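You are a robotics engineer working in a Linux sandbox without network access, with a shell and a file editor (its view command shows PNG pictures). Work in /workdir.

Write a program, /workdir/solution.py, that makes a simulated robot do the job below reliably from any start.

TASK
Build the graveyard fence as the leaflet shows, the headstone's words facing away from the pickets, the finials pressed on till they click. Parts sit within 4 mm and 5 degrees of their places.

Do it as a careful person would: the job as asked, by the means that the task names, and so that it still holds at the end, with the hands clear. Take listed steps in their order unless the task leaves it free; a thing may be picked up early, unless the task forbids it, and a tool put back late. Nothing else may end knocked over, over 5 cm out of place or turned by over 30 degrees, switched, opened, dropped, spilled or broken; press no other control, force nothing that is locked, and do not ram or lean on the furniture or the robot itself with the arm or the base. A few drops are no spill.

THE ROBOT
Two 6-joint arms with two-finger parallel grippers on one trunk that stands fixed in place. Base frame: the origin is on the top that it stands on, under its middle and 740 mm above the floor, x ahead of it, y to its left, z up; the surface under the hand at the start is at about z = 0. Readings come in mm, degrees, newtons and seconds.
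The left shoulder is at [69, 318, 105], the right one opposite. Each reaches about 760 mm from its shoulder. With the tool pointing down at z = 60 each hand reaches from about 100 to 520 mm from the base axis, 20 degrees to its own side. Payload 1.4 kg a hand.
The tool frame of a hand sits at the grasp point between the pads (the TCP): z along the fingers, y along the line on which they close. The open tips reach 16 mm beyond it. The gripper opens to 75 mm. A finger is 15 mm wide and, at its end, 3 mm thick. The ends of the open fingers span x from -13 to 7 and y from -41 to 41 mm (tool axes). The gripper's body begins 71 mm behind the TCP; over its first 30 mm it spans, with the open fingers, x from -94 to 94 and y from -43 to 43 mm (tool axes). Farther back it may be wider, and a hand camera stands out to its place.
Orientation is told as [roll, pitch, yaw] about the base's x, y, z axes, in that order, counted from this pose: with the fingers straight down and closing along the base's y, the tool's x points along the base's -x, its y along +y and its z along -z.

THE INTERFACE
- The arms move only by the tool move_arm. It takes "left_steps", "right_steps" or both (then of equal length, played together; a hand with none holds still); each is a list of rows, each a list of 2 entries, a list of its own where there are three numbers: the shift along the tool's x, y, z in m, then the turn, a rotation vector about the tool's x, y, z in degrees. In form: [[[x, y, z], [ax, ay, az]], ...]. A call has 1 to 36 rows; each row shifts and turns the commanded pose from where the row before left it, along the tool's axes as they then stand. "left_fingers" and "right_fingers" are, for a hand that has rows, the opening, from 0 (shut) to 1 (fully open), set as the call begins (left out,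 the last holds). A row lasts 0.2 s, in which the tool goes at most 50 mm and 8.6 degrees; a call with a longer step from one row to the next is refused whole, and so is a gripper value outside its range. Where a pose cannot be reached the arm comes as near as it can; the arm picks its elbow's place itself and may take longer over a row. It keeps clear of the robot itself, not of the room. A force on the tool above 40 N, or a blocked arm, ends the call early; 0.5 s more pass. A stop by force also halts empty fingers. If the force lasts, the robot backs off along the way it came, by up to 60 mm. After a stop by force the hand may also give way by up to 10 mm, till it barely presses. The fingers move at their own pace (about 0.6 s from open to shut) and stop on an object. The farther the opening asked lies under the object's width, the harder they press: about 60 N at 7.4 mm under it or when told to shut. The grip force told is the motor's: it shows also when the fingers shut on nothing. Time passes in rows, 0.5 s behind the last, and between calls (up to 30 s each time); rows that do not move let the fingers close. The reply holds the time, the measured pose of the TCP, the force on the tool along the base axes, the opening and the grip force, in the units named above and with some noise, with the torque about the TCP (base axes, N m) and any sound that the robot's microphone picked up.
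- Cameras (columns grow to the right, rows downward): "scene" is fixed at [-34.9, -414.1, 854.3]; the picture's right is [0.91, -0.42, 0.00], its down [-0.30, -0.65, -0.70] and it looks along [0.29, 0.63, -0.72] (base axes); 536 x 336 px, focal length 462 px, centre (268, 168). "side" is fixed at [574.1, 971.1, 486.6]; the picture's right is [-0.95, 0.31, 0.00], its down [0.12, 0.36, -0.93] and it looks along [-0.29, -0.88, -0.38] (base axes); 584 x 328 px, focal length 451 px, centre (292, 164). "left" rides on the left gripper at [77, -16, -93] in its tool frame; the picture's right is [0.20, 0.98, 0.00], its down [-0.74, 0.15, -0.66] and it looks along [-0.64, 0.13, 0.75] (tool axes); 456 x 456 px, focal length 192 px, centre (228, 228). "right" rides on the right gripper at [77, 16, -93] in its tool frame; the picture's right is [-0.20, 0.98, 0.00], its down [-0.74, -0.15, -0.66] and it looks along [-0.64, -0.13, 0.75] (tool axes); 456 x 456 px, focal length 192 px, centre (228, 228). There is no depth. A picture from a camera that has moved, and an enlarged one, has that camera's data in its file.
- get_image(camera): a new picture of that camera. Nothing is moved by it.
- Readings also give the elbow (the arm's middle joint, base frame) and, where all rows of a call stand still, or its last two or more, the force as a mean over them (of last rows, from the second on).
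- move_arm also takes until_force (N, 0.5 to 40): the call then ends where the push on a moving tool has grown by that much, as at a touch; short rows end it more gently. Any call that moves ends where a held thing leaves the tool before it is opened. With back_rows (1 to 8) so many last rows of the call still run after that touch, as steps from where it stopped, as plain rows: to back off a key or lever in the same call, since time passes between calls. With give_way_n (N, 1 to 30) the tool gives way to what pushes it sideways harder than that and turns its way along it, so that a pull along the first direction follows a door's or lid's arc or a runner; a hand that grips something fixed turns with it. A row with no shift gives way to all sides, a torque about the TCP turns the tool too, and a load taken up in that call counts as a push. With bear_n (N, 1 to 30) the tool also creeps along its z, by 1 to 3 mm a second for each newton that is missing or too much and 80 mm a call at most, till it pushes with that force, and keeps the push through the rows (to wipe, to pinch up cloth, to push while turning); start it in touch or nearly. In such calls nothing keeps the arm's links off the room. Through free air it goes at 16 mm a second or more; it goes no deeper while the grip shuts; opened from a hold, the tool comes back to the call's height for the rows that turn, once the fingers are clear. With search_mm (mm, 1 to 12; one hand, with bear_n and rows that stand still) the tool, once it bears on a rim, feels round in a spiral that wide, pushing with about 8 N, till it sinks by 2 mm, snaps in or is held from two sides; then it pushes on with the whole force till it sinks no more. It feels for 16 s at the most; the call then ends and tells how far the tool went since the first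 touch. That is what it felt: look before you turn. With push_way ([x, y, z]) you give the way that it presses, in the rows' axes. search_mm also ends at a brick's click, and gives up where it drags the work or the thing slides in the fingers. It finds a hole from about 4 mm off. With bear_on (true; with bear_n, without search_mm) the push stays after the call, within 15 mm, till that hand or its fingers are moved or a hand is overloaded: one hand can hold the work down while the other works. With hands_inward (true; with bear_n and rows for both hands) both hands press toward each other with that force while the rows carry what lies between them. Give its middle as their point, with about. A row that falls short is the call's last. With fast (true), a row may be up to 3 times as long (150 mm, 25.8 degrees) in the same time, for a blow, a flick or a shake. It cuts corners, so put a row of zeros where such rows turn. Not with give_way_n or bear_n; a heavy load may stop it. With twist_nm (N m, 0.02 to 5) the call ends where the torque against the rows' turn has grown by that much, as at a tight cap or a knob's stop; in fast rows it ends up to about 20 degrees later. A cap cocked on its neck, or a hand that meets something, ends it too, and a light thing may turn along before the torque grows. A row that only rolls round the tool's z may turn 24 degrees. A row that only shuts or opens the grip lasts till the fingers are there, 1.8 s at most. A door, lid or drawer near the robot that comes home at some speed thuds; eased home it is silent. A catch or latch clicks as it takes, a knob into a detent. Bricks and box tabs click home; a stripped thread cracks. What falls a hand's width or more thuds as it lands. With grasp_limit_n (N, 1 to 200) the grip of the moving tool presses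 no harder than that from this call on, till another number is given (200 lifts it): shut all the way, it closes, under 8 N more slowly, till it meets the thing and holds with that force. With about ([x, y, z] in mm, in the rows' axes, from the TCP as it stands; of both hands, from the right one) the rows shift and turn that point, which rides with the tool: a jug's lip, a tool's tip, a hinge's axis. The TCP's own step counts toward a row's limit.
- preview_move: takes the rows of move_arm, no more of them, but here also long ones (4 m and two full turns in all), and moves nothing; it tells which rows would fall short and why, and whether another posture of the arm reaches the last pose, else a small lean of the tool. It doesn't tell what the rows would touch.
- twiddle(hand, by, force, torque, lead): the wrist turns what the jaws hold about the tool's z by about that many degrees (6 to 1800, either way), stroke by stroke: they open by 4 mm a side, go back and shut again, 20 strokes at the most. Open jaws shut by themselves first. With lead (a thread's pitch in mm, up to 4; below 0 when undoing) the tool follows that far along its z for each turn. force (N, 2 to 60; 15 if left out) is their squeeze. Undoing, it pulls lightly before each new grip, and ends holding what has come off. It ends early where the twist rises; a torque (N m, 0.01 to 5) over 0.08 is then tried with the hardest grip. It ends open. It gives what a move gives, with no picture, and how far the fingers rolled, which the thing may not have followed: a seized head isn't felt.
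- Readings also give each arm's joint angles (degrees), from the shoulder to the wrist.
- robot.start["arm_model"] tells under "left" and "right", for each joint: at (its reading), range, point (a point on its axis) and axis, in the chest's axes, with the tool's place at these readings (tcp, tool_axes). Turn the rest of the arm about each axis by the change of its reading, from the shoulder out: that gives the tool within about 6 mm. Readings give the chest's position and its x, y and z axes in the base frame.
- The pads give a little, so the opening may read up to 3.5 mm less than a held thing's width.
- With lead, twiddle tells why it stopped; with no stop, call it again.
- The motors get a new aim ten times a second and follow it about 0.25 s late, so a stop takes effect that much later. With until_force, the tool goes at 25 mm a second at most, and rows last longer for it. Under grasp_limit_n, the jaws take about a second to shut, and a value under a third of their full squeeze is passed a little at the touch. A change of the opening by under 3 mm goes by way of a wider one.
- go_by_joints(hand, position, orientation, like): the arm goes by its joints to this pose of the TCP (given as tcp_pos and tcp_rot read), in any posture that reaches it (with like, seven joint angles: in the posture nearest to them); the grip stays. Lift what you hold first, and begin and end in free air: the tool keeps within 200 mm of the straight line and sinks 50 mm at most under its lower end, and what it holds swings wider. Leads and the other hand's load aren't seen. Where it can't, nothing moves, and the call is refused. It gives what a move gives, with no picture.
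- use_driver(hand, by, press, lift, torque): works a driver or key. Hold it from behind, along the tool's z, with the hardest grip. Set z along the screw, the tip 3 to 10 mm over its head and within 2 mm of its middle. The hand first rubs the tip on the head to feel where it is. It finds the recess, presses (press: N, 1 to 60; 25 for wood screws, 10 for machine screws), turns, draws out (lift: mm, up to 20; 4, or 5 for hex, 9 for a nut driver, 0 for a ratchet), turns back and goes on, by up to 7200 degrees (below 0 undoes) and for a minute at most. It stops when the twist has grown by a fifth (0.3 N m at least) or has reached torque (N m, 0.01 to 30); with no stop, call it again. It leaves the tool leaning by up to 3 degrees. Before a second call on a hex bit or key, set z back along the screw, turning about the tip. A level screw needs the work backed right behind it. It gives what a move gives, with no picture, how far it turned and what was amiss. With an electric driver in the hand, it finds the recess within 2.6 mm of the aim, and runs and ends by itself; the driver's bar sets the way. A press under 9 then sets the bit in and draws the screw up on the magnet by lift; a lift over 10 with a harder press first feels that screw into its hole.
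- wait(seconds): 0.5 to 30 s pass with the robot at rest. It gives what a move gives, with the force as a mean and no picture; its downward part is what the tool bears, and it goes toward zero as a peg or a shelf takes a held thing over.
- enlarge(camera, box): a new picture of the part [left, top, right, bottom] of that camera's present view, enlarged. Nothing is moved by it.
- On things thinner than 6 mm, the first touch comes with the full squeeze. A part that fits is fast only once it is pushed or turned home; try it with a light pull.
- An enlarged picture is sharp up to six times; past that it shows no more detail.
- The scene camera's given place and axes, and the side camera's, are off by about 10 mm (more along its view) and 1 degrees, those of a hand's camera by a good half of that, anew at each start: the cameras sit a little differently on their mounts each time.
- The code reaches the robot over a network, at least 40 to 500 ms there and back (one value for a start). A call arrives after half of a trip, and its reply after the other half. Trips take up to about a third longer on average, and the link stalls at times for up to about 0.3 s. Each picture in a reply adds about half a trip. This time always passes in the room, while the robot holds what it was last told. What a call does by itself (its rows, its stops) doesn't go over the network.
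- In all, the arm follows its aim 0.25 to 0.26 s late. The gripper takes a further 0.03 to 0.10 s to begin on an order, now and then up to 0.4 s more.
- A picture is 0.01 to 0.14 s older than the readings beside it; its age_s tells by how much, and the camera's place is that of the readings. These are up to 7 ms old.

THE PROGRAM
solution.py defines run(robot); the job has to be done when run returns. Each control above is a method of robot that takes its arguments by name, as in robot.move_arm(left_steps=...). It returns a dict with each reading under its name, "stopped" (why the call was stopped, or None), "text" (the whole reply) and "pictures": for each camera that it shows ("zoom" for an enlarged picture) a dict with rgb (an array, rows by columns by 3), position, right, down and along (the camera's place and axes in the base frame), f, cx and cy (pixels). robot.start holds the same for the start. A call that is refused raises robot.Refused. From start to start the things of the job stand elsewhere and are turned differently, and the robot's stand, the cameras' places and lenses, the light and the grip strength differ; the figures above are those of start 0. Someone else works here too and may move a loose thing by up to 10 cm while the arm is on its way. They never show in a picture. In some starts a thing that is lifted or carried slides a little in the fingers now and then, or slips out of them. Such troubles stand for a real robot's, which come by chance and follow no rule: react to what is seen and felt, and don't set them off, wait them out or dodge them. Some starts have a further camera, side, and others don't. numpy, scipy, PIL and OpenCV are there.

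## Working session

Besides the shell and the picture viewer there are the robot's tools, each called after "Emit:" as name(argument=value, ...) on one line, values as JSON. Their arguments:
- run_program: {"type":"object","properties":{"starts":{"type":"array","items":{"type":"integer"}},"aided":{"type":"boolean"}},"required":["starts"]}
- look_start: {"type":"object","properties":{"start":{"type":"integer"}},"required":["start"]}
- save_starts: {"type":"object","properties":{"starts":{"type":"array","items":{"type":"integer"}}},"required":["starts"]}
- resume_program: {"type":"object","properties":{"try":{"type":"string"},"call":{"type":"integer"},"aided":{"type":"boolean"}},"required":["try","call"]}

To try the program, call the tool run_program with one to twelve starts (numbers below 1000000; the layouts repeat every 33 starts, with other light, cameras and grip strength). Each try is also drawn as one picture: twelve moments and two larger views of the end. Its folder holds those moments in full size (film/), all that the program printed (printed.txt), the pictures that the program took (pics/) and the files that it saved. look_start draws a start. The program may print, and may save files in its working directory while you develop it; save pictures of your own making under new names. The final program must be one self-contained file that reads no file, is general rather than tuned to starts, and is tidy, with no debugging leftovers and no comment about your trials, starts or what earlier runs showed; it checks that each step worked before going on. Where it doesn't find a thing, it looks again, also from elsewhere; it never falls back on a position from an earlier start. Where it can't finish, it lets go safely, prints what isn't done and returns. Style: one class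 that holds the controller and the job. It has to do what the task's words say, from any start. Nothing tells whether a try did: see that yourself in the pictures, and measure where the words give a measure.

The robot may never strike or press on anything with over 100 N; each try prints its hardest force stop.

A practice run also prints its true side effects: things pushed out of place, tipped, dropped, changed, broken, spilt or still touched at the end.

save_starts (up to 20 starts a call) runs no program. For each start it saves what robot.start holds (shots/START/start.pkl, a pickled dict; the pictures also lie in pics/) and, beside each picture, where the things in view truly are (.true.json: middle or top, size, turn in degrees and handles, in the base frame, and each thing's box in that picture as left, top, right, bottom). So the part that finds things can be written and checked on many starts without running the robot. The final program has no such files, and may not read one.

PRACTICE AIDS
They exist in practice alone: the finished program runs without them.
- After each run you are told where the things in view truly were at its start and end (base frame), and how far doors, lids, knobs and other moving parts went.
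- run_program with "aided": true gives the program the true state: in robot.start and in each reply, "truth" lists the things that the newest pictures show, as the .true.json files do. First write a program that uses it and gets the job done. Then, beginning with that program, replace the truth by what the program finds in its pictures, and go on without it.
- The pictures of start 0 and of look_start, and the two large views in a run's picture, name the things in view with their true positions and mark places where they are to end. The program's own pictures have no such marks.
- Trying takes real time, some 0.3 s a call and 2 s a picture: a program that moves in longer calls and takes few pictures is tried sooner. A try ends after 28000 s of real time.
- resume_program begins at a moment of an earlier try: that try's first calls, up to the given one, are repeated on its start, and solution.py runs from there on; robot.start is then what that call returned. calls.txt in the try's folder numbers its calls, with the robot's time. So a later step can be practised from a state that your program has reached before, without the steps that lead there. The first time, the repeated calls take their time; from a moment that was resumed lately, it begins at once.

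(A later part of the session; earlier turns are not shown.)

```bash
        pitch = np.clip(radius / 22, 2.5, 10)
        moves = lattice(*[np.arange(-size / 2, size / 2, pitch)] * 2, [0])
        for x, y in np.unique((cells[:, :2] / size).round(), axis=0) * size:
            scale = picture["f"] / max(carry(back, [x, y, 0])[2], 50)
            blur = float(np.clip(round(pitch * scale * 0.9) / 2, 1, 4))
            for rest, period in rests:
                count = max(1, round(np.radians(period) * radius / (1.8 * pitch)))
                for heading in np.arange(count) * period / count:
                    place = shift(x, y) @ turn(2, heading) @ rest
                    if kind == "leaflet" and (place[0, 0] < 0.8 or x < 400):
                        continue
                    rows = facing(kind, carry(inv(place), eye[:3, 3]))
                    rows = rows[self.random.permutation(len(rows))[:90]]
                    points = carry(place, rows[:, POINT])
                    rows = rows[~hidden(points, eye[:3, 3], kind, place, -0.3)][:60]
                    if len(rows) < 10:
                        continue
                    points = carry(back @ place, rows[:, POINT]) + (moves @ eye[:3, :3])[:, None]
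                    normals = trace(picture, back @ place, rows)[1]
                    scores = agreement(picture, points, normals, rows[:, TONE], blur)
                    found.append((scores.max(), shift(*moves[scores.argmax()]) @ place))
        return sorted(found, key=lambda entry: -entry[0])

    def crowded(self, kind, place, room, ignore=()):
        """Whether a shape at this pose would come nearer than room to a known thing."""
        skin = carry(place, SHAPES[kind]["skin"])[None]
        return any(gap(skin, *body)[0] < room for name, body in self.bodies().items()
                   if name in self.things and name not in ignore)

    def detect(self, picture, names, cells=TABLE, fallen=False):
        """Looks in one picture for missing things, and enters those that it shows clearly."""
        cells = cells[in_frame(picture, carry(inv(self.eye(picture["camera"])), cells), 0)]
        for kind in dict.fromkeys(name.split()[0] for name in names):
            wanted = [n for n in names if n.split()[0] == kind and n not in self.things]
            rests = [(shift(), STANDING[kind])] if kind in STANDING else []
            rests += LYING.get(kind, []) if fallen else []
            guesses = self.sweep(picture, kind, rests, cells)[:6 + 4 * len(wanted)] if wanted else []
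            rated = []
            for score, place in guesses:
                if score > 0.25 and not self.crowded(kind, place, -4):
                    doubt = ON_TABLE if place[2, 2] > 0.99 else (4, 4, 1.5, 3, 3, 5)
                    doubt = (12, 12, 1, 0.3, 1, 4) if kind == "leaflet" else doubt
                    self.put(wanted[0], place, doubt)
                    share, count = self.rehearse([picture], wanted[:1]).get(wanted[0], (0, 1))
                    del self.things[wanted[0]]
                    rated.append((share - 1 / np.sqrt(count) + score / 2, place, doubt))
                    self.rated.append((kind, round(float(score), 2), round(share, 2), count, place[:2, 3].round()))  #D
            for mark, place, doubt in sorted(rated, key=lambda entry: -entry[0]):
                if wanted and mark > 0.85 and not self.crowded(kind, place, -3):
                    self.put(wanted[0], place, doubt)
                    self.fit([picture], wanted[:1])
                    self.note("found", wanted[0], picture["camera"], round(mark, 2), untwist(self.state[wanted[0]]))  #D
                    wanted.pop(0)

E
python3 - <<'E'
s=open('/workdir/src/a_model.py').read()
s=s.replace('''HOLES = (-90''','''def gap(points, kind, place, far=45.0):
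    """For each set of points, how near it comes to a body (far, if it is no nearer)."""
    body, local = SHAPES[kind], carry(inv(place), points)
    near = ((local > body["low"] - far) & (local < body["high"] + far)).all(-1)
    out = np.full(near.shape, far)
    if near.any():
        local = local[near].T
        out[near] = np.min([(p[:, :3] @ local + p[:, 3:]).max(0) for p in body["solids"]], 0)
    return out.min(-1).clip(max=far)


HOLES = (-90''')
open('/workdir/src/a_model.py','w').write(s)
E
cat > src/z_debug.py <<'E'


import pickle, time, builtins, os
np.set_printoptions(precision=1, suppress=True, linewidth=220)
_LOG = open("dbg.txt", "w"); _T0 = time.time(); _N = [0, 0]
def _note(self, *a):
    builtins.print(f"[{_N[1]} {self.reply['time']:.0f}s {time.time()-_T0:.0f}r]", *a, file=_LOG, flush=True)
def _draw(self, p, scale=2):
    im = cv2.resize(p["rgb"], None, fx=scale, fy=scale, interpolation=cv2.INTER_CUBIC)
    B = self.bodies(); names = [n for n in B if len(SHAPES[B[n][0]]["edges"])]
    for n, rows in self.outlines(p, names).items():
        for u in trace(p, inv(self.eye(p["camera"])) @ B[n][1], rows)[0]:
            x, y = np.floor((u + .5) * scale - .5).astype(int); im[y:y+2, x:x+2] = (0, 255, 0)
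    return im
def _show(self, pictures, marks):
    os.makedirs("ov", exist_ok=True); ids = []
    for p in pictures:
        _N[0] += 1; ids.append(_N[0])
        cv2.imwrite(f"ov/{_N[0]:03d}.jpg", _draw(self, p)[..., ::-1], [1, 88])
    self.note("  look", ids, [p["camera"] for p in pictures], " ".join(f"{n if isinstance(n,str) else n[1]}:{s:.2f}/{c}".replace(" ", "") for n, (s, c) in marks.items()))
FenceBuilder.note = _note; FenceBuilder.show = _show; FenceBuilder.draw = _draw; FenceBuilder.rated = []
E
cat > build.sh <<'E'
#!/bin/bash
cd /workdir
if [ "$1" = final ]; then cat src/[a-y]_*.py | grep -v '  #D$' > solution.py; else cat src/[a-z]_*.py $1 > solution.py; fi
cat src/[a-z]_*.py > tools/sol.py
E
chmod +x build.sh; ./build.sh; cd tools; cat > t1.py <<'E'
from sol import *
import sys
from mont import mont
run=sys.argv[1]
log=pickle.load(open(f'../runs/{run}/log.pkl','rb'))
class R: start=log[0][2]
b=FenceBuilder(R);b.note=lambda *a:print(f'{time.time()-t0:.1f}',*a);t0=time.time()
print({k:(len(v['edges']),len(v['skin'])) for k,v in SHAPES.items()})
for h in HAND:b.calibrate_mount(b.lens[h])
b.detect(b.lens['scene'],['base','block','holder','rail','leaflet']+[f'finial {i}' for i in range(4)])
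for r in b.rated[::3]:print(r)
b.show=lambda *a:0;ims=[];cnt=0
for n,k,r,cmd in log:
    if n=='get_image':
        class R: get_image=lambda camera:r
        b.robot=R;q=b.joints['left'];p=b.snap('left');d=np.abs(b.joints['left']-q)
        b.fade(('left','play'),np.exp(-d/2),PLAY);b.fade(('left','wander'),np.exp(-np.linalg.norm(d)/30),WANDER)
        T=b.tool();m=b.orient(p);cnt+=1
        if cnt<14: print(f'{time.time()-t0:.1f}',untwist(inv(T)@b.tool()),np.array([v[0]*100 for v in m.values()]).round())
    if n=='enlarge' and cnt>15:
        p=develop(r['pictures']['zoom'],'scene');im=b.draw(p,1.2)
        for kind,T in b.arm_bodies('left').values():
            for u in project(p,carry(inv(b.eye('scene'))@T,SHAPES[kind]['skin'])): cv2.circle(im,tuple((u*1.2).astype(int).tolist()),0,(255,80,80))
        ims.append(im)
mont(ims,'../v/a.png',3)
E
python3 t1.py 006_start2
```

```text
{'base': (1048, 130), 'block': (292, 50), 'holder': (564, 55), 'leaflet': (252, 106), 'stone': (355, 162), 'tall': (2520, 200), 'short': (2120, 176), 'rail': (396, 250), 'finial': (1640, 64), 'finger+': (158, 365), 'finger-': (158, 351), 'palm': (0, 370), 'camera': (0, 202), 'wrist': (0, 132), 'forearm': (0, 240), 'upper arm': (0, 134), 'shoulder': (0, 46), 'mast': (0, 76)}
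0.2   look [1] ['left'] finger+:0.97/73 finger-:0.97/79
0.3   look [2] ['right'] finger+:1.00/66 finger-:0.95/78
12.4 found base scene 1.25 [246.  102.5  -0.   -0.   -0.    0.2]
16.7 found block scene 1.18 [238.5 307.1  -0.   -0.   -0.   -0.4]
34.5 found rail scene 1.3 [367.4  85.3  -0.   -0.   -0.  156.2]
36.2 found finial 0 scene 1.06 [411.8 -60.4  -0.   -0.   -0.   -0. ]
36.2 found finial 1 scene 1.02 [139.8 -16.4   0.   -0.   -0.    0. ]
36.2 found finial 2 scene 1.02 [148.4  33.9   0.   -0.   -0.    0.1]
36.2 found finial 3 scene 0.99 [150.  35.   0.   0.   0.   0.]
('base', 0.65, np.float64(0.98), np.int64(327), array([246., 102.]))
('base', 0.49, 0, 1, array([ 325., -240.]))
('base', 0.46, np.float64(0.35), np.int64(125), array([325., 510.]))
('base', 0.45, np.float64(0.44), np.int64(102), array([ 25., 259.]))
('block', 0.66, np.float64(0.9), np.int64(91), array([241., 307.]))
('block', 0.54, np.float64(0.86), np.int64(92), array([241., 307.]))
('block', 0.49, np.float64(0.54), np.int64(81), array([228., 313.]))
('holder', 0.6, np.float64(0.51), np.int64(84), array([395., 145.]))
('holder', 0.58, np.float64(0.44), np.int64(90), array([378., 112.]))
('holder', 0.56, np.float64(0.41), np.int64(73), array([545., 100.]))
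('rail', 0.7, np.float64(0.99), np.int64(141), array([369.,  90.]))
('rail', 0.55, np.float64(0.99), np.int64(142), array([369.,  90.]))
('rail', 0.53, np.float64(0.74), np.int64(159), array([341.,  25.]))
('leaflet', 0.55, np.float64(0.57), np.int64(98), array([540., 230.]))
('leaflet', 0.5, np.float64(0.58), np.int64(99), array([540., 220.]))
('leaflet', 0.44, np.float64(0.42), np.int64(83), array([390., 170.]))
('leaflet', 0.42, np.float64(0.38), np.int64(89), array([530.,  90.]))
('finial', 0.58, np.float64(0.75), np.int64(16), array([285., 398.]))
('finial', 0.52, np.float64(0.81), np.int64(21), array([288., 468.]))
('finial', 0.5, np.float64(0.89), np.int64(18), array([382., 445.]))
('finial', 0.47, np.float64(0.84), np.int64(19), array([525., 175.]))
('finial', 0.44, np.float64(0.83), np.int64(12), array([388., 150.]))
('finial', 0.43, np.float64(0.78), np.int64(18), array([580., 350.]))
36.6 [16.6  0.1 -1.2 -1.6  2.5 -0.5] [83. 89. 99. 95. 62. 46.]
36.7 [ 0.7 -3.3  0.8 -0.1 -0.4  0.2] [ 93. 100. 100.  96. 100.]
36.8 [ 0.5 -1.4 -1.4  0.4 -0.1  0.2] [ 91.  85. 100.  91.]
36.9 [-0.4 -0.6 -1.   0.3 -0.2 -0.1] [ 87.  99. 100. 100.  91.]
36.9 [-0.8 -0.7 -0.5  0.2  0.  -0.1] [ 86. 100.  96.]
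37.0 [-0.5  0.6 -0.2  0.2 -0.  -0. ] [ 94.  93. 100.  95. 100.  36.]
37.1 [-0.3 -0.1  0.4 -0.   0.2 -0.1] [ 85. 100. 100.]
37.2 [-0.3  0.9 -0.3 -0.1  0.  -0.1] [ 89. 100. 100.  92.  94.  67.]
37.2 [0.2 0.3 0.4 0.2 0.1 0.2] [ 89. 100. 100.  98.]
37.3 [ 0.5  0.5  0.2 -0.1  0.2 -0.1] [ 90. 100. 100.  96.]
37.4 [ 0.3  0.7 -0.4 -0.1  0.  -0.3] [ 90. 100.  92.  96.]
37.4 [0.5 0.1 0.  0.1 0.1 0.3] [ 89. 100. 100.  91.]
37.5 [ 0.7 -0.   0.1 -0.   0.3 -0.2] [ 95. 100.  97.  86.]
```

View /workdir/v/a.png

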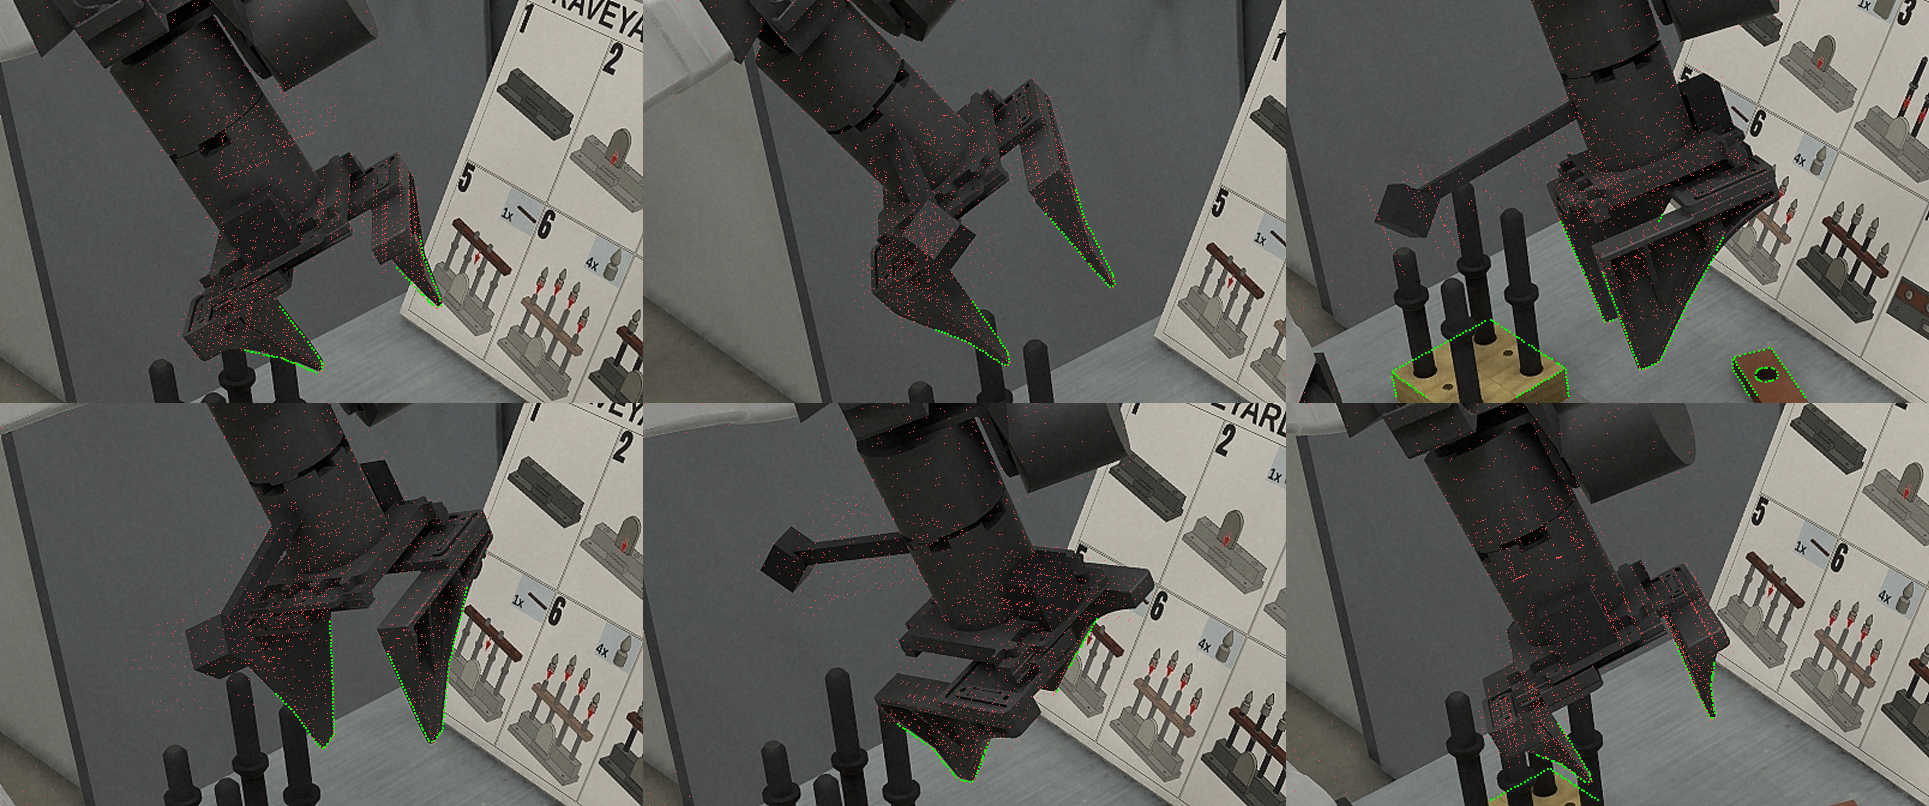

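```bash
cd /workdir && ls && cat build.sh && wc -l src/* && cat src/a_model.py
```

```text
build.sh
exp.py
pics
runs
shots
solution.py
src
start0
tools
v
#!/bin/bash
cd /workdir
if [ "$1" = final ]; then cat src/[a-y]_*.py | grep -v '  #D$' > solution.py; else cat src/[a-z]_*.py $1 > solution.py; fi
cat src/[a-z]_*.py > tools/sol.py
  400 src/a_model.py
  369 src/b_state.py
   21 src/z_debug.py
  790 total
"""Builds the graveyard fence: headstone, tall pickets, short pickets, rail, finials.

The outlines of the kit's parts are fitted to the edges in the pictures. One Kalman filter holds
the places of the parts together with the errors of the cameras and the arms, so each look also
calibrates the robot. The arms are steered by their joints: a small fading shake frees them of
their friction, and a push is asked for through their stiffness. Units: mm, degrees, newtons.
"""
import cv2
import numpy as np
from scipy.sparse.csgraph import dijkstra
from scipy.spatial import ConvexHull
from scipy.spatial.transform import Rotation


# ---------------------------------------------------------------- poses (4 x 4 matrices)

def unit(v):
    return v / (np.linalg.norm(v, axis=-1, keepdims=True) + 1e-12)


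def pose(axes, origin):
    out = np.zeros(np.shape(axes)[:-2] + (4, 4))
    out[..., :3, :3], out[..., :3, 3], out[..., 3, 3] = axes, origin, 1
    return out


def shift(x=0.0, y=0.0, z=0.0):
    return pose(np.eye(3), [x, y, z])


def turn(axis, angle):
    """A turn about x, y or z (0, 1, 2); an array of angles gives an array of poses."""
    i, j = (axis + 1) % 3, (axis + 2) % 3
    cos, sin = np.cos(np.radians(angle)), np.sin(np.radians(angle))
    out = np.zeros(np.shape(angle) + (4, 4)) + np.eye(4)
    out[..., i, i], out[..., i, j], out[..., j, i], out[..., j, j] = cos, -sin, sin, cos
    return out


def twist(step):
    """The pose of a shift and a rotation vector."""
    step = np.array(step, float)
    return pose(Rotation.from_rotvec(step[..., 3:], degrees=True).as_matrix(), step[..., :3])


def untwist(place):
    angles = Rotation.from_matrix(place[..., :3, :3]).as_rotvec(degrees=True)
    return np.concatenate([place[..., :3, 3], angles], -1)


def inv(place):
    return np.linalg.inv(place)


def carry(place, points):
    """Points of a pose's own frame, told in the outer frame."""
    points = np.asarray(points, float)
    if points.ndim == 1:
        return place[..., :3, :3] @ points + place[..., :3, 3]
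    return points @ np.swapaxes(place[..., :3, :3], -1, -2) + place[..., None, :3, 3]


def lean(heading, tilt):
    """The tool pointing down, then tilted so that its fingers point toward the heading."""
    return turn(2, heading) @ turn(1, 180 - tilt)


def lattice(*ranges):
    return np.stack(np.meshgrid(*ranges, indexing="ij"), -1).reshape(-1, len(ranges)).astype(float)


def span(reach, step):
    count = round(reach / step)
    return np.arange(-count, count + 1) * step


# ---------------------------------------------------------------- shapes
# A shape has samples of its edges (for seeing), convex solids (for hiding and colliding) and
# points on its skin. An edge sample is a row with these columns:

POINT, TANGENT, FACE_A, FACE_B, OUTWARD = (slice(i, i + 3) for i in range(0, 15, 3))
SHARP, TONE = 15, 16
PLAIN, DARK, WARM = 0, 1, 2  # how the inside of an outline differs from its outside


def circle(radius, z, x=0.0, y=0.0, count=40):
    angle = np.arange(count) * 2 * np.pi / count
    return np.c_[x + radius * np.cos(angle), y + radius * np.sin(angle), np.full(count, z)]


def oblong(x0, x1, y0, y1, z):
    y0, y1 = sorted((y0, y1))
    return np.array([[x1, y0, z], [x1, y1, z], [x0, y1, z], [x0, y0, z]], float)


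def box(x0, x1, y0, y1, z0, z1):
    return [oblong(x0, x1, y0, y1, z0), oblong(x0, x1, y0, y1, z1)]


def lathe(profile, count=40, x=0.0):
    return [circle(radius, z, x, count=count) for radius, z in profile]


def loft(loops, tone=PLAIN, step=3.0, skip=(), creases=True):
    """Edge samples of the surface through a stack of loops; skip names loops to leave out."""
    loops = np.array(loops)
    middles = np.broadcast_to(loops.mean(1, keepdims=True), loops.shape)
    here = np.concatenate([middles[:1], loops, middles[-1:]])
    ahead = np.roll(here, -1, 1)
    faces = unit(np.cross(ahead[1:] - here[:-1], here[1:] - ahead[:-1]))
    rings = np.delete(np.stack([here[1:-1], ahead[1:-1], faces[:-1], faces[1:]], 2), list(skip), 0)
    ribs = np.stack([here[1:-2], here[2:-1], faces[1:-1], np.roll(faces[1:-1], 1, 1)], 2)
    edges = np.concatenate([rings, ribs]).reshape(-1, 4, 3)
    counts = np.linalg.norm((edges[:, 1] - edges[:, 0]) / step, axis=1).round().astype(int).clip(1)
    along = np.concatenate([(np.arange(n) + 0.5) / n for n in counts])[:, None]
    start, end, a, b = np.repeat(edges, counts, 0).transpose(1, 0, 2)
    return np.c_[start + along * (end - start), unit(end - start), a, b, unit(a + b),
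                 creases & ((a * b).sum(1) < 0.3), np.full(len(a), tone)]


def spot(radius, z, x, y, tone, count=28):
    """Edge samples of a hole or a screw head in a level face."""
    points = circle(radius, z, x, y, count)
    outward, up = unit(points - [x, y, z]), np.tile([0, 0, 1.0], (count, 1))
    return np.c_[points, np.cross(up, outward), up, up, outward, np.tile([1, tone], (count, 1))]


def shape(solids, edges=(), grain=10.0):
    hulls, skin = [], []
    for loops in solids:
        hull = ConvexHull(np.concatenate(loops))
        hulls.append(np.unique(hull.equations.round(4), axis=0))
        spread = []
        for corners in hull.points[hull.simplices]:
            n = int(2 * np.ptp(corners, axis=0).max() / grain) + 1
            mix = np.array([(i, j, n - i - j) for i in range(n + 1) for j in range(n + 1 - i)])
            spread.append(mix @ corners / n)
        spread = np.concatenate(spread)
        spread = spread[np.argsort(-np.linalg.norm(spread - hull.points.mean(0), axis=1))]
        kept = np.unique((spread / grain).round(), axis=0, return_index=True)[1]
        skin += [hull.points[hull.vertices], spread[kept]]
    skin = np.unique(np.concatenate(skin).round(2), axis=0)
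    return {"edges": np.concatenate([np.zeros((0, 17)), *edges]), "solids": hulls, "skin": skin,
            "low": skin.min(0), "high": skin.max(0), "middle": (skin.min(0) + skin.max(0)) / 2}


def slot(x, z0, z1):
    """The four walls that take the headstone's foot: their solids and their edges."""
    walls = [box(x + a, x + a + 5, -33.4, 33.4, z0, z1) for a in (-12.4, 7.4)]
    walls += [box(x - 7.5, x + 7.5, 28.5 * s, 33.4 * s, z0, z1) for s in (-1, 1)]
    outer = box(x - 12.4, x + 12.4, -33.3, 33.3, z0, z1)
    return walls, loft(outer + box(x - 7.6, x + 7.6, -28.5, 28.5, z0, z1)[::-1], step=2)


def picket(height):
    shaft = [(5, 0), (8, 4), (8, height - 4), (5, height)]
    collar = [(8, 88), (12.4, 94), (12.4, 98)]
    edges = loft(lathe(shaft[:2] + collar + [(8, 98)] + shaft[2:]), DARK, 3, (2, 5), False)
    return shape([lathe(shaft, 10), lathe(collar, 10)], [edges])


def finger(side):
    """A finger with its slide; the pad lies in the plane y = 0."""
    cuts = [(-48, -58.3, 6.3, 3.0, 22.1), (-36, -49.6, 6.3, 2.25, 17.1),
            (-24, -39.2, 6.3, 1.6, 12.0), (-14, -30.0, 6.3, 1.0, 7.7), (-6, -22.7, 6.3, 0.45, 6.3),
            (0, -17.2, 6.3, 0.1, 5.2), (8, -10.2, 6.3, 0.1, 3.75), (13.6, -5.0, 6.2, 0.0, 2.8)]
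    loops = [oblong(x0, x1, side * y0, side * y1, z) for z, x0, x1, y0, y1 in cuts]
    tip = oblong(-3.5, 4.0, 0, side * 2.5, 15.5)
    root = box(-88, 6.3, side * 3, side * 25, -57, -48)
    x = -28 if side > 0 else -88
    slide = box(x, x + 28, -side * 23, side * 27, -71, -57)
    edges = loft(loops, DARK, 2, range(len(loops) - 1), False)
    return shape([loops[:4], loops[3:] + [tip], root, slide], [edges], 8)


def make_shapes():
    plate, ridge = box(-58, 26, -125, 125, 0, 12), box(-19, 19, -120, 120, 12, 44)
    base_walls, base_slot = slot(-40, 12, 25.5)
    base_edges = [loft(plate, step=5), loft(ridge, step=5), base_slot]
    base_edges += [spot(8.1, 44, 0, y, DARK) for y in HOLES]
    base_edges += [spot(3.5, 12, -40, y, WARM, 10) for y in (-105, 105)]
    block, sole = box(-46, 46, -46, 46, 0, 33.7), box(-20, 20, -45, 45, 0, 6)
    holder_walls, holder_slot = slot(0, 6, 19)
    rail = box(-16, 16, -120, 120, 0, 12)
    finial = [(11.5, 0), (11.5, 17), (5.7, 20.6), (10.3, 29.3), (1.7, 48)]
    arc = np.linspace(0, np.pi, 15)
    rim = np.r_[[[28, 0]], np.c_[28 * np.cos(arc), 48 + 28 * np.sin(arc)], [[-28, 0]]]
    stone = [np.c_[np.full(len(rim), x), rim] for x in (-7, 7)]
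    sheet = [oblong(-96.5, -96, -210, 210, 0), oblong(96, 96.5, -210, 210, 265)]
    camera = carry(shift(85, 0, -102), lattice((-15, 15), (-32, 32), (-16, 16)))
    stalk = [oblong(-20, -19, -7, 7, -128), oblong(-20, 80, -20, 20, -112), camera[:4] * [1, .6, 1]]
    return {
        "base": shape([plate, ridge] + base_walls, base_edges, 30),
        "block": shape([block], [loft(block, WARM)], 30),
        "holder": shape([sole] + holder_walls, [loft(sole, WARM), holder_slot], 30),
        "leaflet": shape([sheet + [oblong(-96, 60, -200, 200, 0)]], [loft(sheet, step=12)], 60),
        "stone": shape([stone], [loft(stone, step=2)]),
        "tall": picket(165),
        "short": picket(135),
        "rail": shape([rail], [loft(rail, WARM, 4)] + [spot(8.6, 12, 0, y, PLAIN) for y in HOLES]),
        "finial": shape([lathe(finial[:3], 10), lathe(finial[2:], 10)],
                        [loft(lathe(finial), step=1.5, skip=(2,), creases=False)]),
        "finger+": finger(1),
        "finger-": finger(-1),
        "palm": shape([box(-86, -2, -43, 43, -84, -70), box(-94, -72, -16, 16, -112, -84),
                       lathe([(29, -198), (29, -84)], 10, -44)], grain=12),
        "camera": shape([[camera], stalk], grain=12),
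        "wrist": shape([box(-30, 30, -33, 33, -30, 30), lathe([(30, 28), (30, 92)], 8, 74),
                        box(0, 74, -33, 33, 20, 60)], grain=22),
        "forearm": shape([box(30, 250, -24, 24, 36, 84), box(-42, 70, -42, 42, -42, 84)], grain=22),
        "upper arm": shape([box(-26, 26, -30, 30, 0, 264), box(-38, 38, -48, 48, -38, 75),
                            box(-38, 38, -48, 48, 190, 300)], grain=40),
        "shoulder": shape([lathe([(52, -105), (52, 30)], 10)], grain=40),
        "mast": shape([lathe([(50, 0), (50, 45), (36, 100)], 10),
                       [circle(22, 60, count=8), circle(22, 560, -170, count=8)],
                       box(-195, -135, -28, 28, 530, 680), box(-175, -90, -75, 75, 650, 730)],
                      grain=80),
    }


def gap(points, kind, place, far=45.0):
    """For each set of points, how near it comes to a body (far, if it is no nearer)."""
    body, local = SHAPES[kind], carry(inv(place), points)
    near = ((local > body["low"] - far) & (local < body["high"] + far)).all(-1)
    out = np.full(near.shape, far)
    if near.any():
        local = local[near].T
        out[near] = np.min([(p[:, :3] @ local + p[:, 3:]).max(0) for p in body["solids"]], 0)
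    return out.min(-1).clip(max=far)


HOLES = (-90, -30, 30, 90)
SHAPES = make_shapes()
LIMBS = ("shoulder", "upper arm", "forearm", "wrist")


# ---------------------------------------------------------------- arms

HAND = {"left": -1, "right": 1}
FOOT = {"left": shift(60, 300, 105), "right": shift(60, -300, 105)}
LOWEST = np.array([-146, -86, 4, -86, 4, -116.0])
HIGHEST = np.array([171, 116, 173, 88, 176, 116.0])
STIFFNESS = np.array([80, 80, 80, 10, 10, 10.0])  # N m per radian
FLEX = 0.11  # how far the links bend under a load, as a share of how far the motors give
FRICTION = np.array([0.35, 0.6, 0.65, 1.0, 0.9, 0.9])  # how far a moving joint trails
SHAKE = np.array([0.5, 1.1, -0.9, 1.2, 1.05, 0.75])  # a swing that just frees each joint


def chain(side, joints):
    """The frames of the six links and of the tool, from the arm's foot."""
    s, q = HAND[side], np.moveaxis(np.asarray(joints, float), -1, 0)
    frames = [turn(2, s * q[0])]
    for step in (shift(20) @ turn(1, q[1]), shift(z=264) @ turn(1, q[2] - 90),
                 shift(245, 0, 60) @ turn(1, q[3]), shift(74) @ turn(2, s * (90 - q[4])),
                 shift(35.3) @ turn(0, s * q[5]), shift(131, 0, -44) @ turn(1, 90)):
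        frames.append(frames[-1] @ step)
    return np.array(frames)


def joint_lines(side, frames):
    """Each joint's axis and a point on it."""
    s = HAND[side]
    axes = [sign * frame[..., :3, k]
            for frame, k, sign in zip(frames, (2, 1, 1, 1, 2, 0), (s, 1, 1, 1, -s, s))]
    return np.array(axes), frames[:6, ..., :3, 3]


def solve_joints(side, tool):
    """The joint angles for a pose of the tool told from the arm's foot, or None."""
    s = HAND[side]
    wrist = carry(tool, [-44, 0, -166.3])
    heading = np.degrees(np.arctan2(wrist[1], wrist[0]))
    local = turn(2, -heading) @ tool
    swing, pitch = np.arcsin(np.clip(local[1, 2], -1, 1)), np.arctan2(-local[2, 2], local[0, 2])
    out, up = np.hypot(*wrist[:2]) - 20 - 74 * np.cos(pitch), wrist[2] + 74 * np.sin(pitch)
    fore = np.hypot(245, 60)
    cos = (out ** 2 + up ** 2 - 264 ** 2 - fore ** 2) / (2 * 264 * fore)
    if abs(cos) > 0.97:
        return None
    shoulder = np.arctan2(out, up) - np.arctan2(fore * np.sqrt(1 - cos ** 2), 264 + fore * cos)
    elbow = np.arccos(cos) + np.arctan2(60, 245)
    shoulder, elbow, pitch, swing = np.degrees([shoulder, elbow, pitch, swing])
    rest = turn(2, -swing) @ turn(1, -pitch) @ local
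    roll = np.degrees(np.arctan2(rest[2, 1], rest[1, 1]))
    return np.array([s * heading, shoulder, elbow, pitch + 90 - shoulder - elbow,
                     90 - s * swing, s * roll])


def read_tool(reply, side):
    axes = Rotation.from_euler("xyz", reply[side + "_tcp_rot"], degrees=True).as_matrix()
    return pose(axes, reply[side + "_tcp_pos"]) @ lean(0, 0)


# ---------------------------------------------------------------- pictures

def camera_pose(picture):
    axes = Rotation.from_matrix(np.c_[picture["right"], picture["down"], picture["along"]])
    return pose(axes.as_matrix(), picture["position"])


def develop(picture, camera):
    """Adds the two layers in which edges are sought: brightness and warmth of colour."""
    rgb = picture["rgb"].astype(np.float32)
    bright = rgb.mean(2) / max(70.0, float(np.percentile(rgb, 70)))
    warm = np.log((rgb[..., 0] + 25) / (rgb[..., 2] + 25))
    layers = np.dstack([cv2.GaussianBlur(bright, (0, 0), 0.7), cv2.GaussianBlur(warm, (0, 0), 1.0)])
    return dict(picture, camera=camera, layers=layers, size=np.array(rgb.shape[1::-1]))


def project(picture, points):
    centre = [picture["cx"] - 0.5, picture["cy"] - 0.5]
    return points[..., :2] * (picture["f"] / np.maximum(points[..., 2:], 1.0)) + centre


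def in_frame(picture, points, border=4):
    pixels = project(picture, points)
    inside = (pixels > border) & (pixels < picture["size"] - 1 - border)
    return inside.all(-1) & (points[..., 2] > 15)


def sample(image, pixels):
    pixels = pixels.astype(np.float32)
    return cv2.remap(image, pixels[..., 0], pixels[..., 1], cv2.INTER_CUBIC,
                     borderMode=cv2.BORDER_REPLICATE)


def hidden(points, eye, kind, place, grow):
    """Which points a body, grown by a margin, hides from the eye."""
    body, back = SHAPES[kind], inv(place)
    points, eye, grow = carry(back, points), carry(back, eye), np.zeros(len(points)) + grow
    miss = np.linalg.norm(np.cross(unit(points - eye), body["middle"] - eye), axis=1)
    near = np.flatnonzero(miss < np.linalg.norm(body["high"] - body["middle"]) + grow)
    out = np.zeros(len(points), bool)
    for planes in body["solids"] if len(near) else ():
        a = points[near] @ planes[:, :3].T + planes[:, 3] - grow[near, None]
        b = planes[:, :3] @ eye + planes[:, 3] - grow[near, None]
        cut = a / (a - b + 1e-9)
        enter = np.where(a > 0, np.where(b > 0, 2, cut), 0).max(1)
        out[near] |= enter < np.where((b > 0) & (a <= 0), cut, 1).min(1)
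    return out


def facing(kind, eye):
    """The edge samples of a shape that are turned to an eye given in the shape's frame."""
    edges = SHAPES[kind]["edges"]
    sight = unit(eye - edges[:, POINT])
    a, b = (sight * edges[:, FACE_A]).sum(1), (sight * edges[:, FACE_B]).sum(1)
    crease = (edges[:, SHARP] > 0) & (a > 0.04) & (b > 0.04)
    edges = edges.copy()
    edges[crease & (a != b), TONE] = PLAIN
    return edges[((a * b < 0) | crease) & (np.abs((sight * edges[:, TANGENT]).sum(1)) < 0.97)]


def trace(picture, view, edges):
    """Pixels and outward normals of edge samples; view is the shape's pose in the camera."""
    pixels, ahead, outside = (project(picture, carry(view, edges[:, POINT] + 0.1 * step))
                              for step in (0, edges[:, TANGENT], edges[:, OUTWARD]))
    normals = unit(ahead - pixels)[:, ::-1] * [-1, 1]
    return pixels, normals * np.where(((outside - pixels) * normals).sum(1) < 0, -1, 1)[:, None]


def nearest_edges(picture, pixels, normals, tones, reach):
    """For each sample: how far along its normal the likeliest edge lies, and its strength."""
    steps = span(reach + 1, 0.5)
    line = pixels[:, None] + steps[:, None] * normals[:, None]
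    aside = (normals[:, ::-1] * [1, -1])[:, None]
    profile = np.mean([sample(picture["layers"], line + k * aside) for k in (-1.5, 0, 1.5)], 0)
    slope = profile[:, 2:] - profile[:, :-2]
    power = np.where((tones == DARK)[:, None], slope[..., 0], np.linalg.norm(slope, axis=2))
    power[(tones == WARM)[:, None] & (slope[..., 1] > -0.01)] = 0
    before, peak, after, steps = power[:, :-2], power[:, 1:-1], power[:, 2:], steps[2:-2]
    found = np.where((peak > before) & (peak >= after) & (peak > 0.022), peak, 0)
    pick = np.arange(len(pixels)), (np.sqrt(found) / (1 + (steps / (0.7 * reach)) ** 2)).argmax(1)
    bend = np.minimum(before[pick] - 2 * peak[pick] + after[pick], -1e-9)
    return steps[pick[1]] + np.clip(0.25 * (before[pick] - after[pick]) / bend, -1, 1), found[pick]


def edge_fields(picture, blur):
    """For each tone, the direction of the edges at every pixel, faded where they are faint."""
    if ("fields", blur) not in picture:
        layers = cv2.GaussianBlur(picture["layers"], (0, 0), blur)
        slope = (cv2.Sobel(layers, -1, 1, 0) + 1j * cv2.Sobel(layers, -1, 0, 1)) * (blur / 8)
        slope[..., 1] *= 1.5
        size = np.abs(slope)
        fields = np.array([(slope ** 2).sum(2) / ((size ** 2).sum(2) + 0.02 ** 2),
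                           slope[..., 0] / np.hypot(size[..., 0], 0.04),
                           -slope[..., 1] / np.hypot(size[..., 1], 0.06)], np.complex64)
        fields[:, [0, -1]] = fields[:, :, [0, -1]] = 0
        picture["fields", blur] = fields
    return picture["fields", blur]


def agreement(picture, points, normals, tones, blur):
    """How well each of many placings of an outline (points in the camera) lies on edges."""
    pixels = np.clip(project(picture, points) + 0.5, 0, picture["size"] - 1).astype(int)
    way = (normals[:, 0] - 1j * normals[:, 1]) ** np.where(tones == PLAIN, 2, 1)
    met = edge_fields(picture, blur)[tones.astype(int), pixels[..., 1], pixels[..., 0]]
    return (met @ way.astype(np.complex64)).real / len(tones)
```

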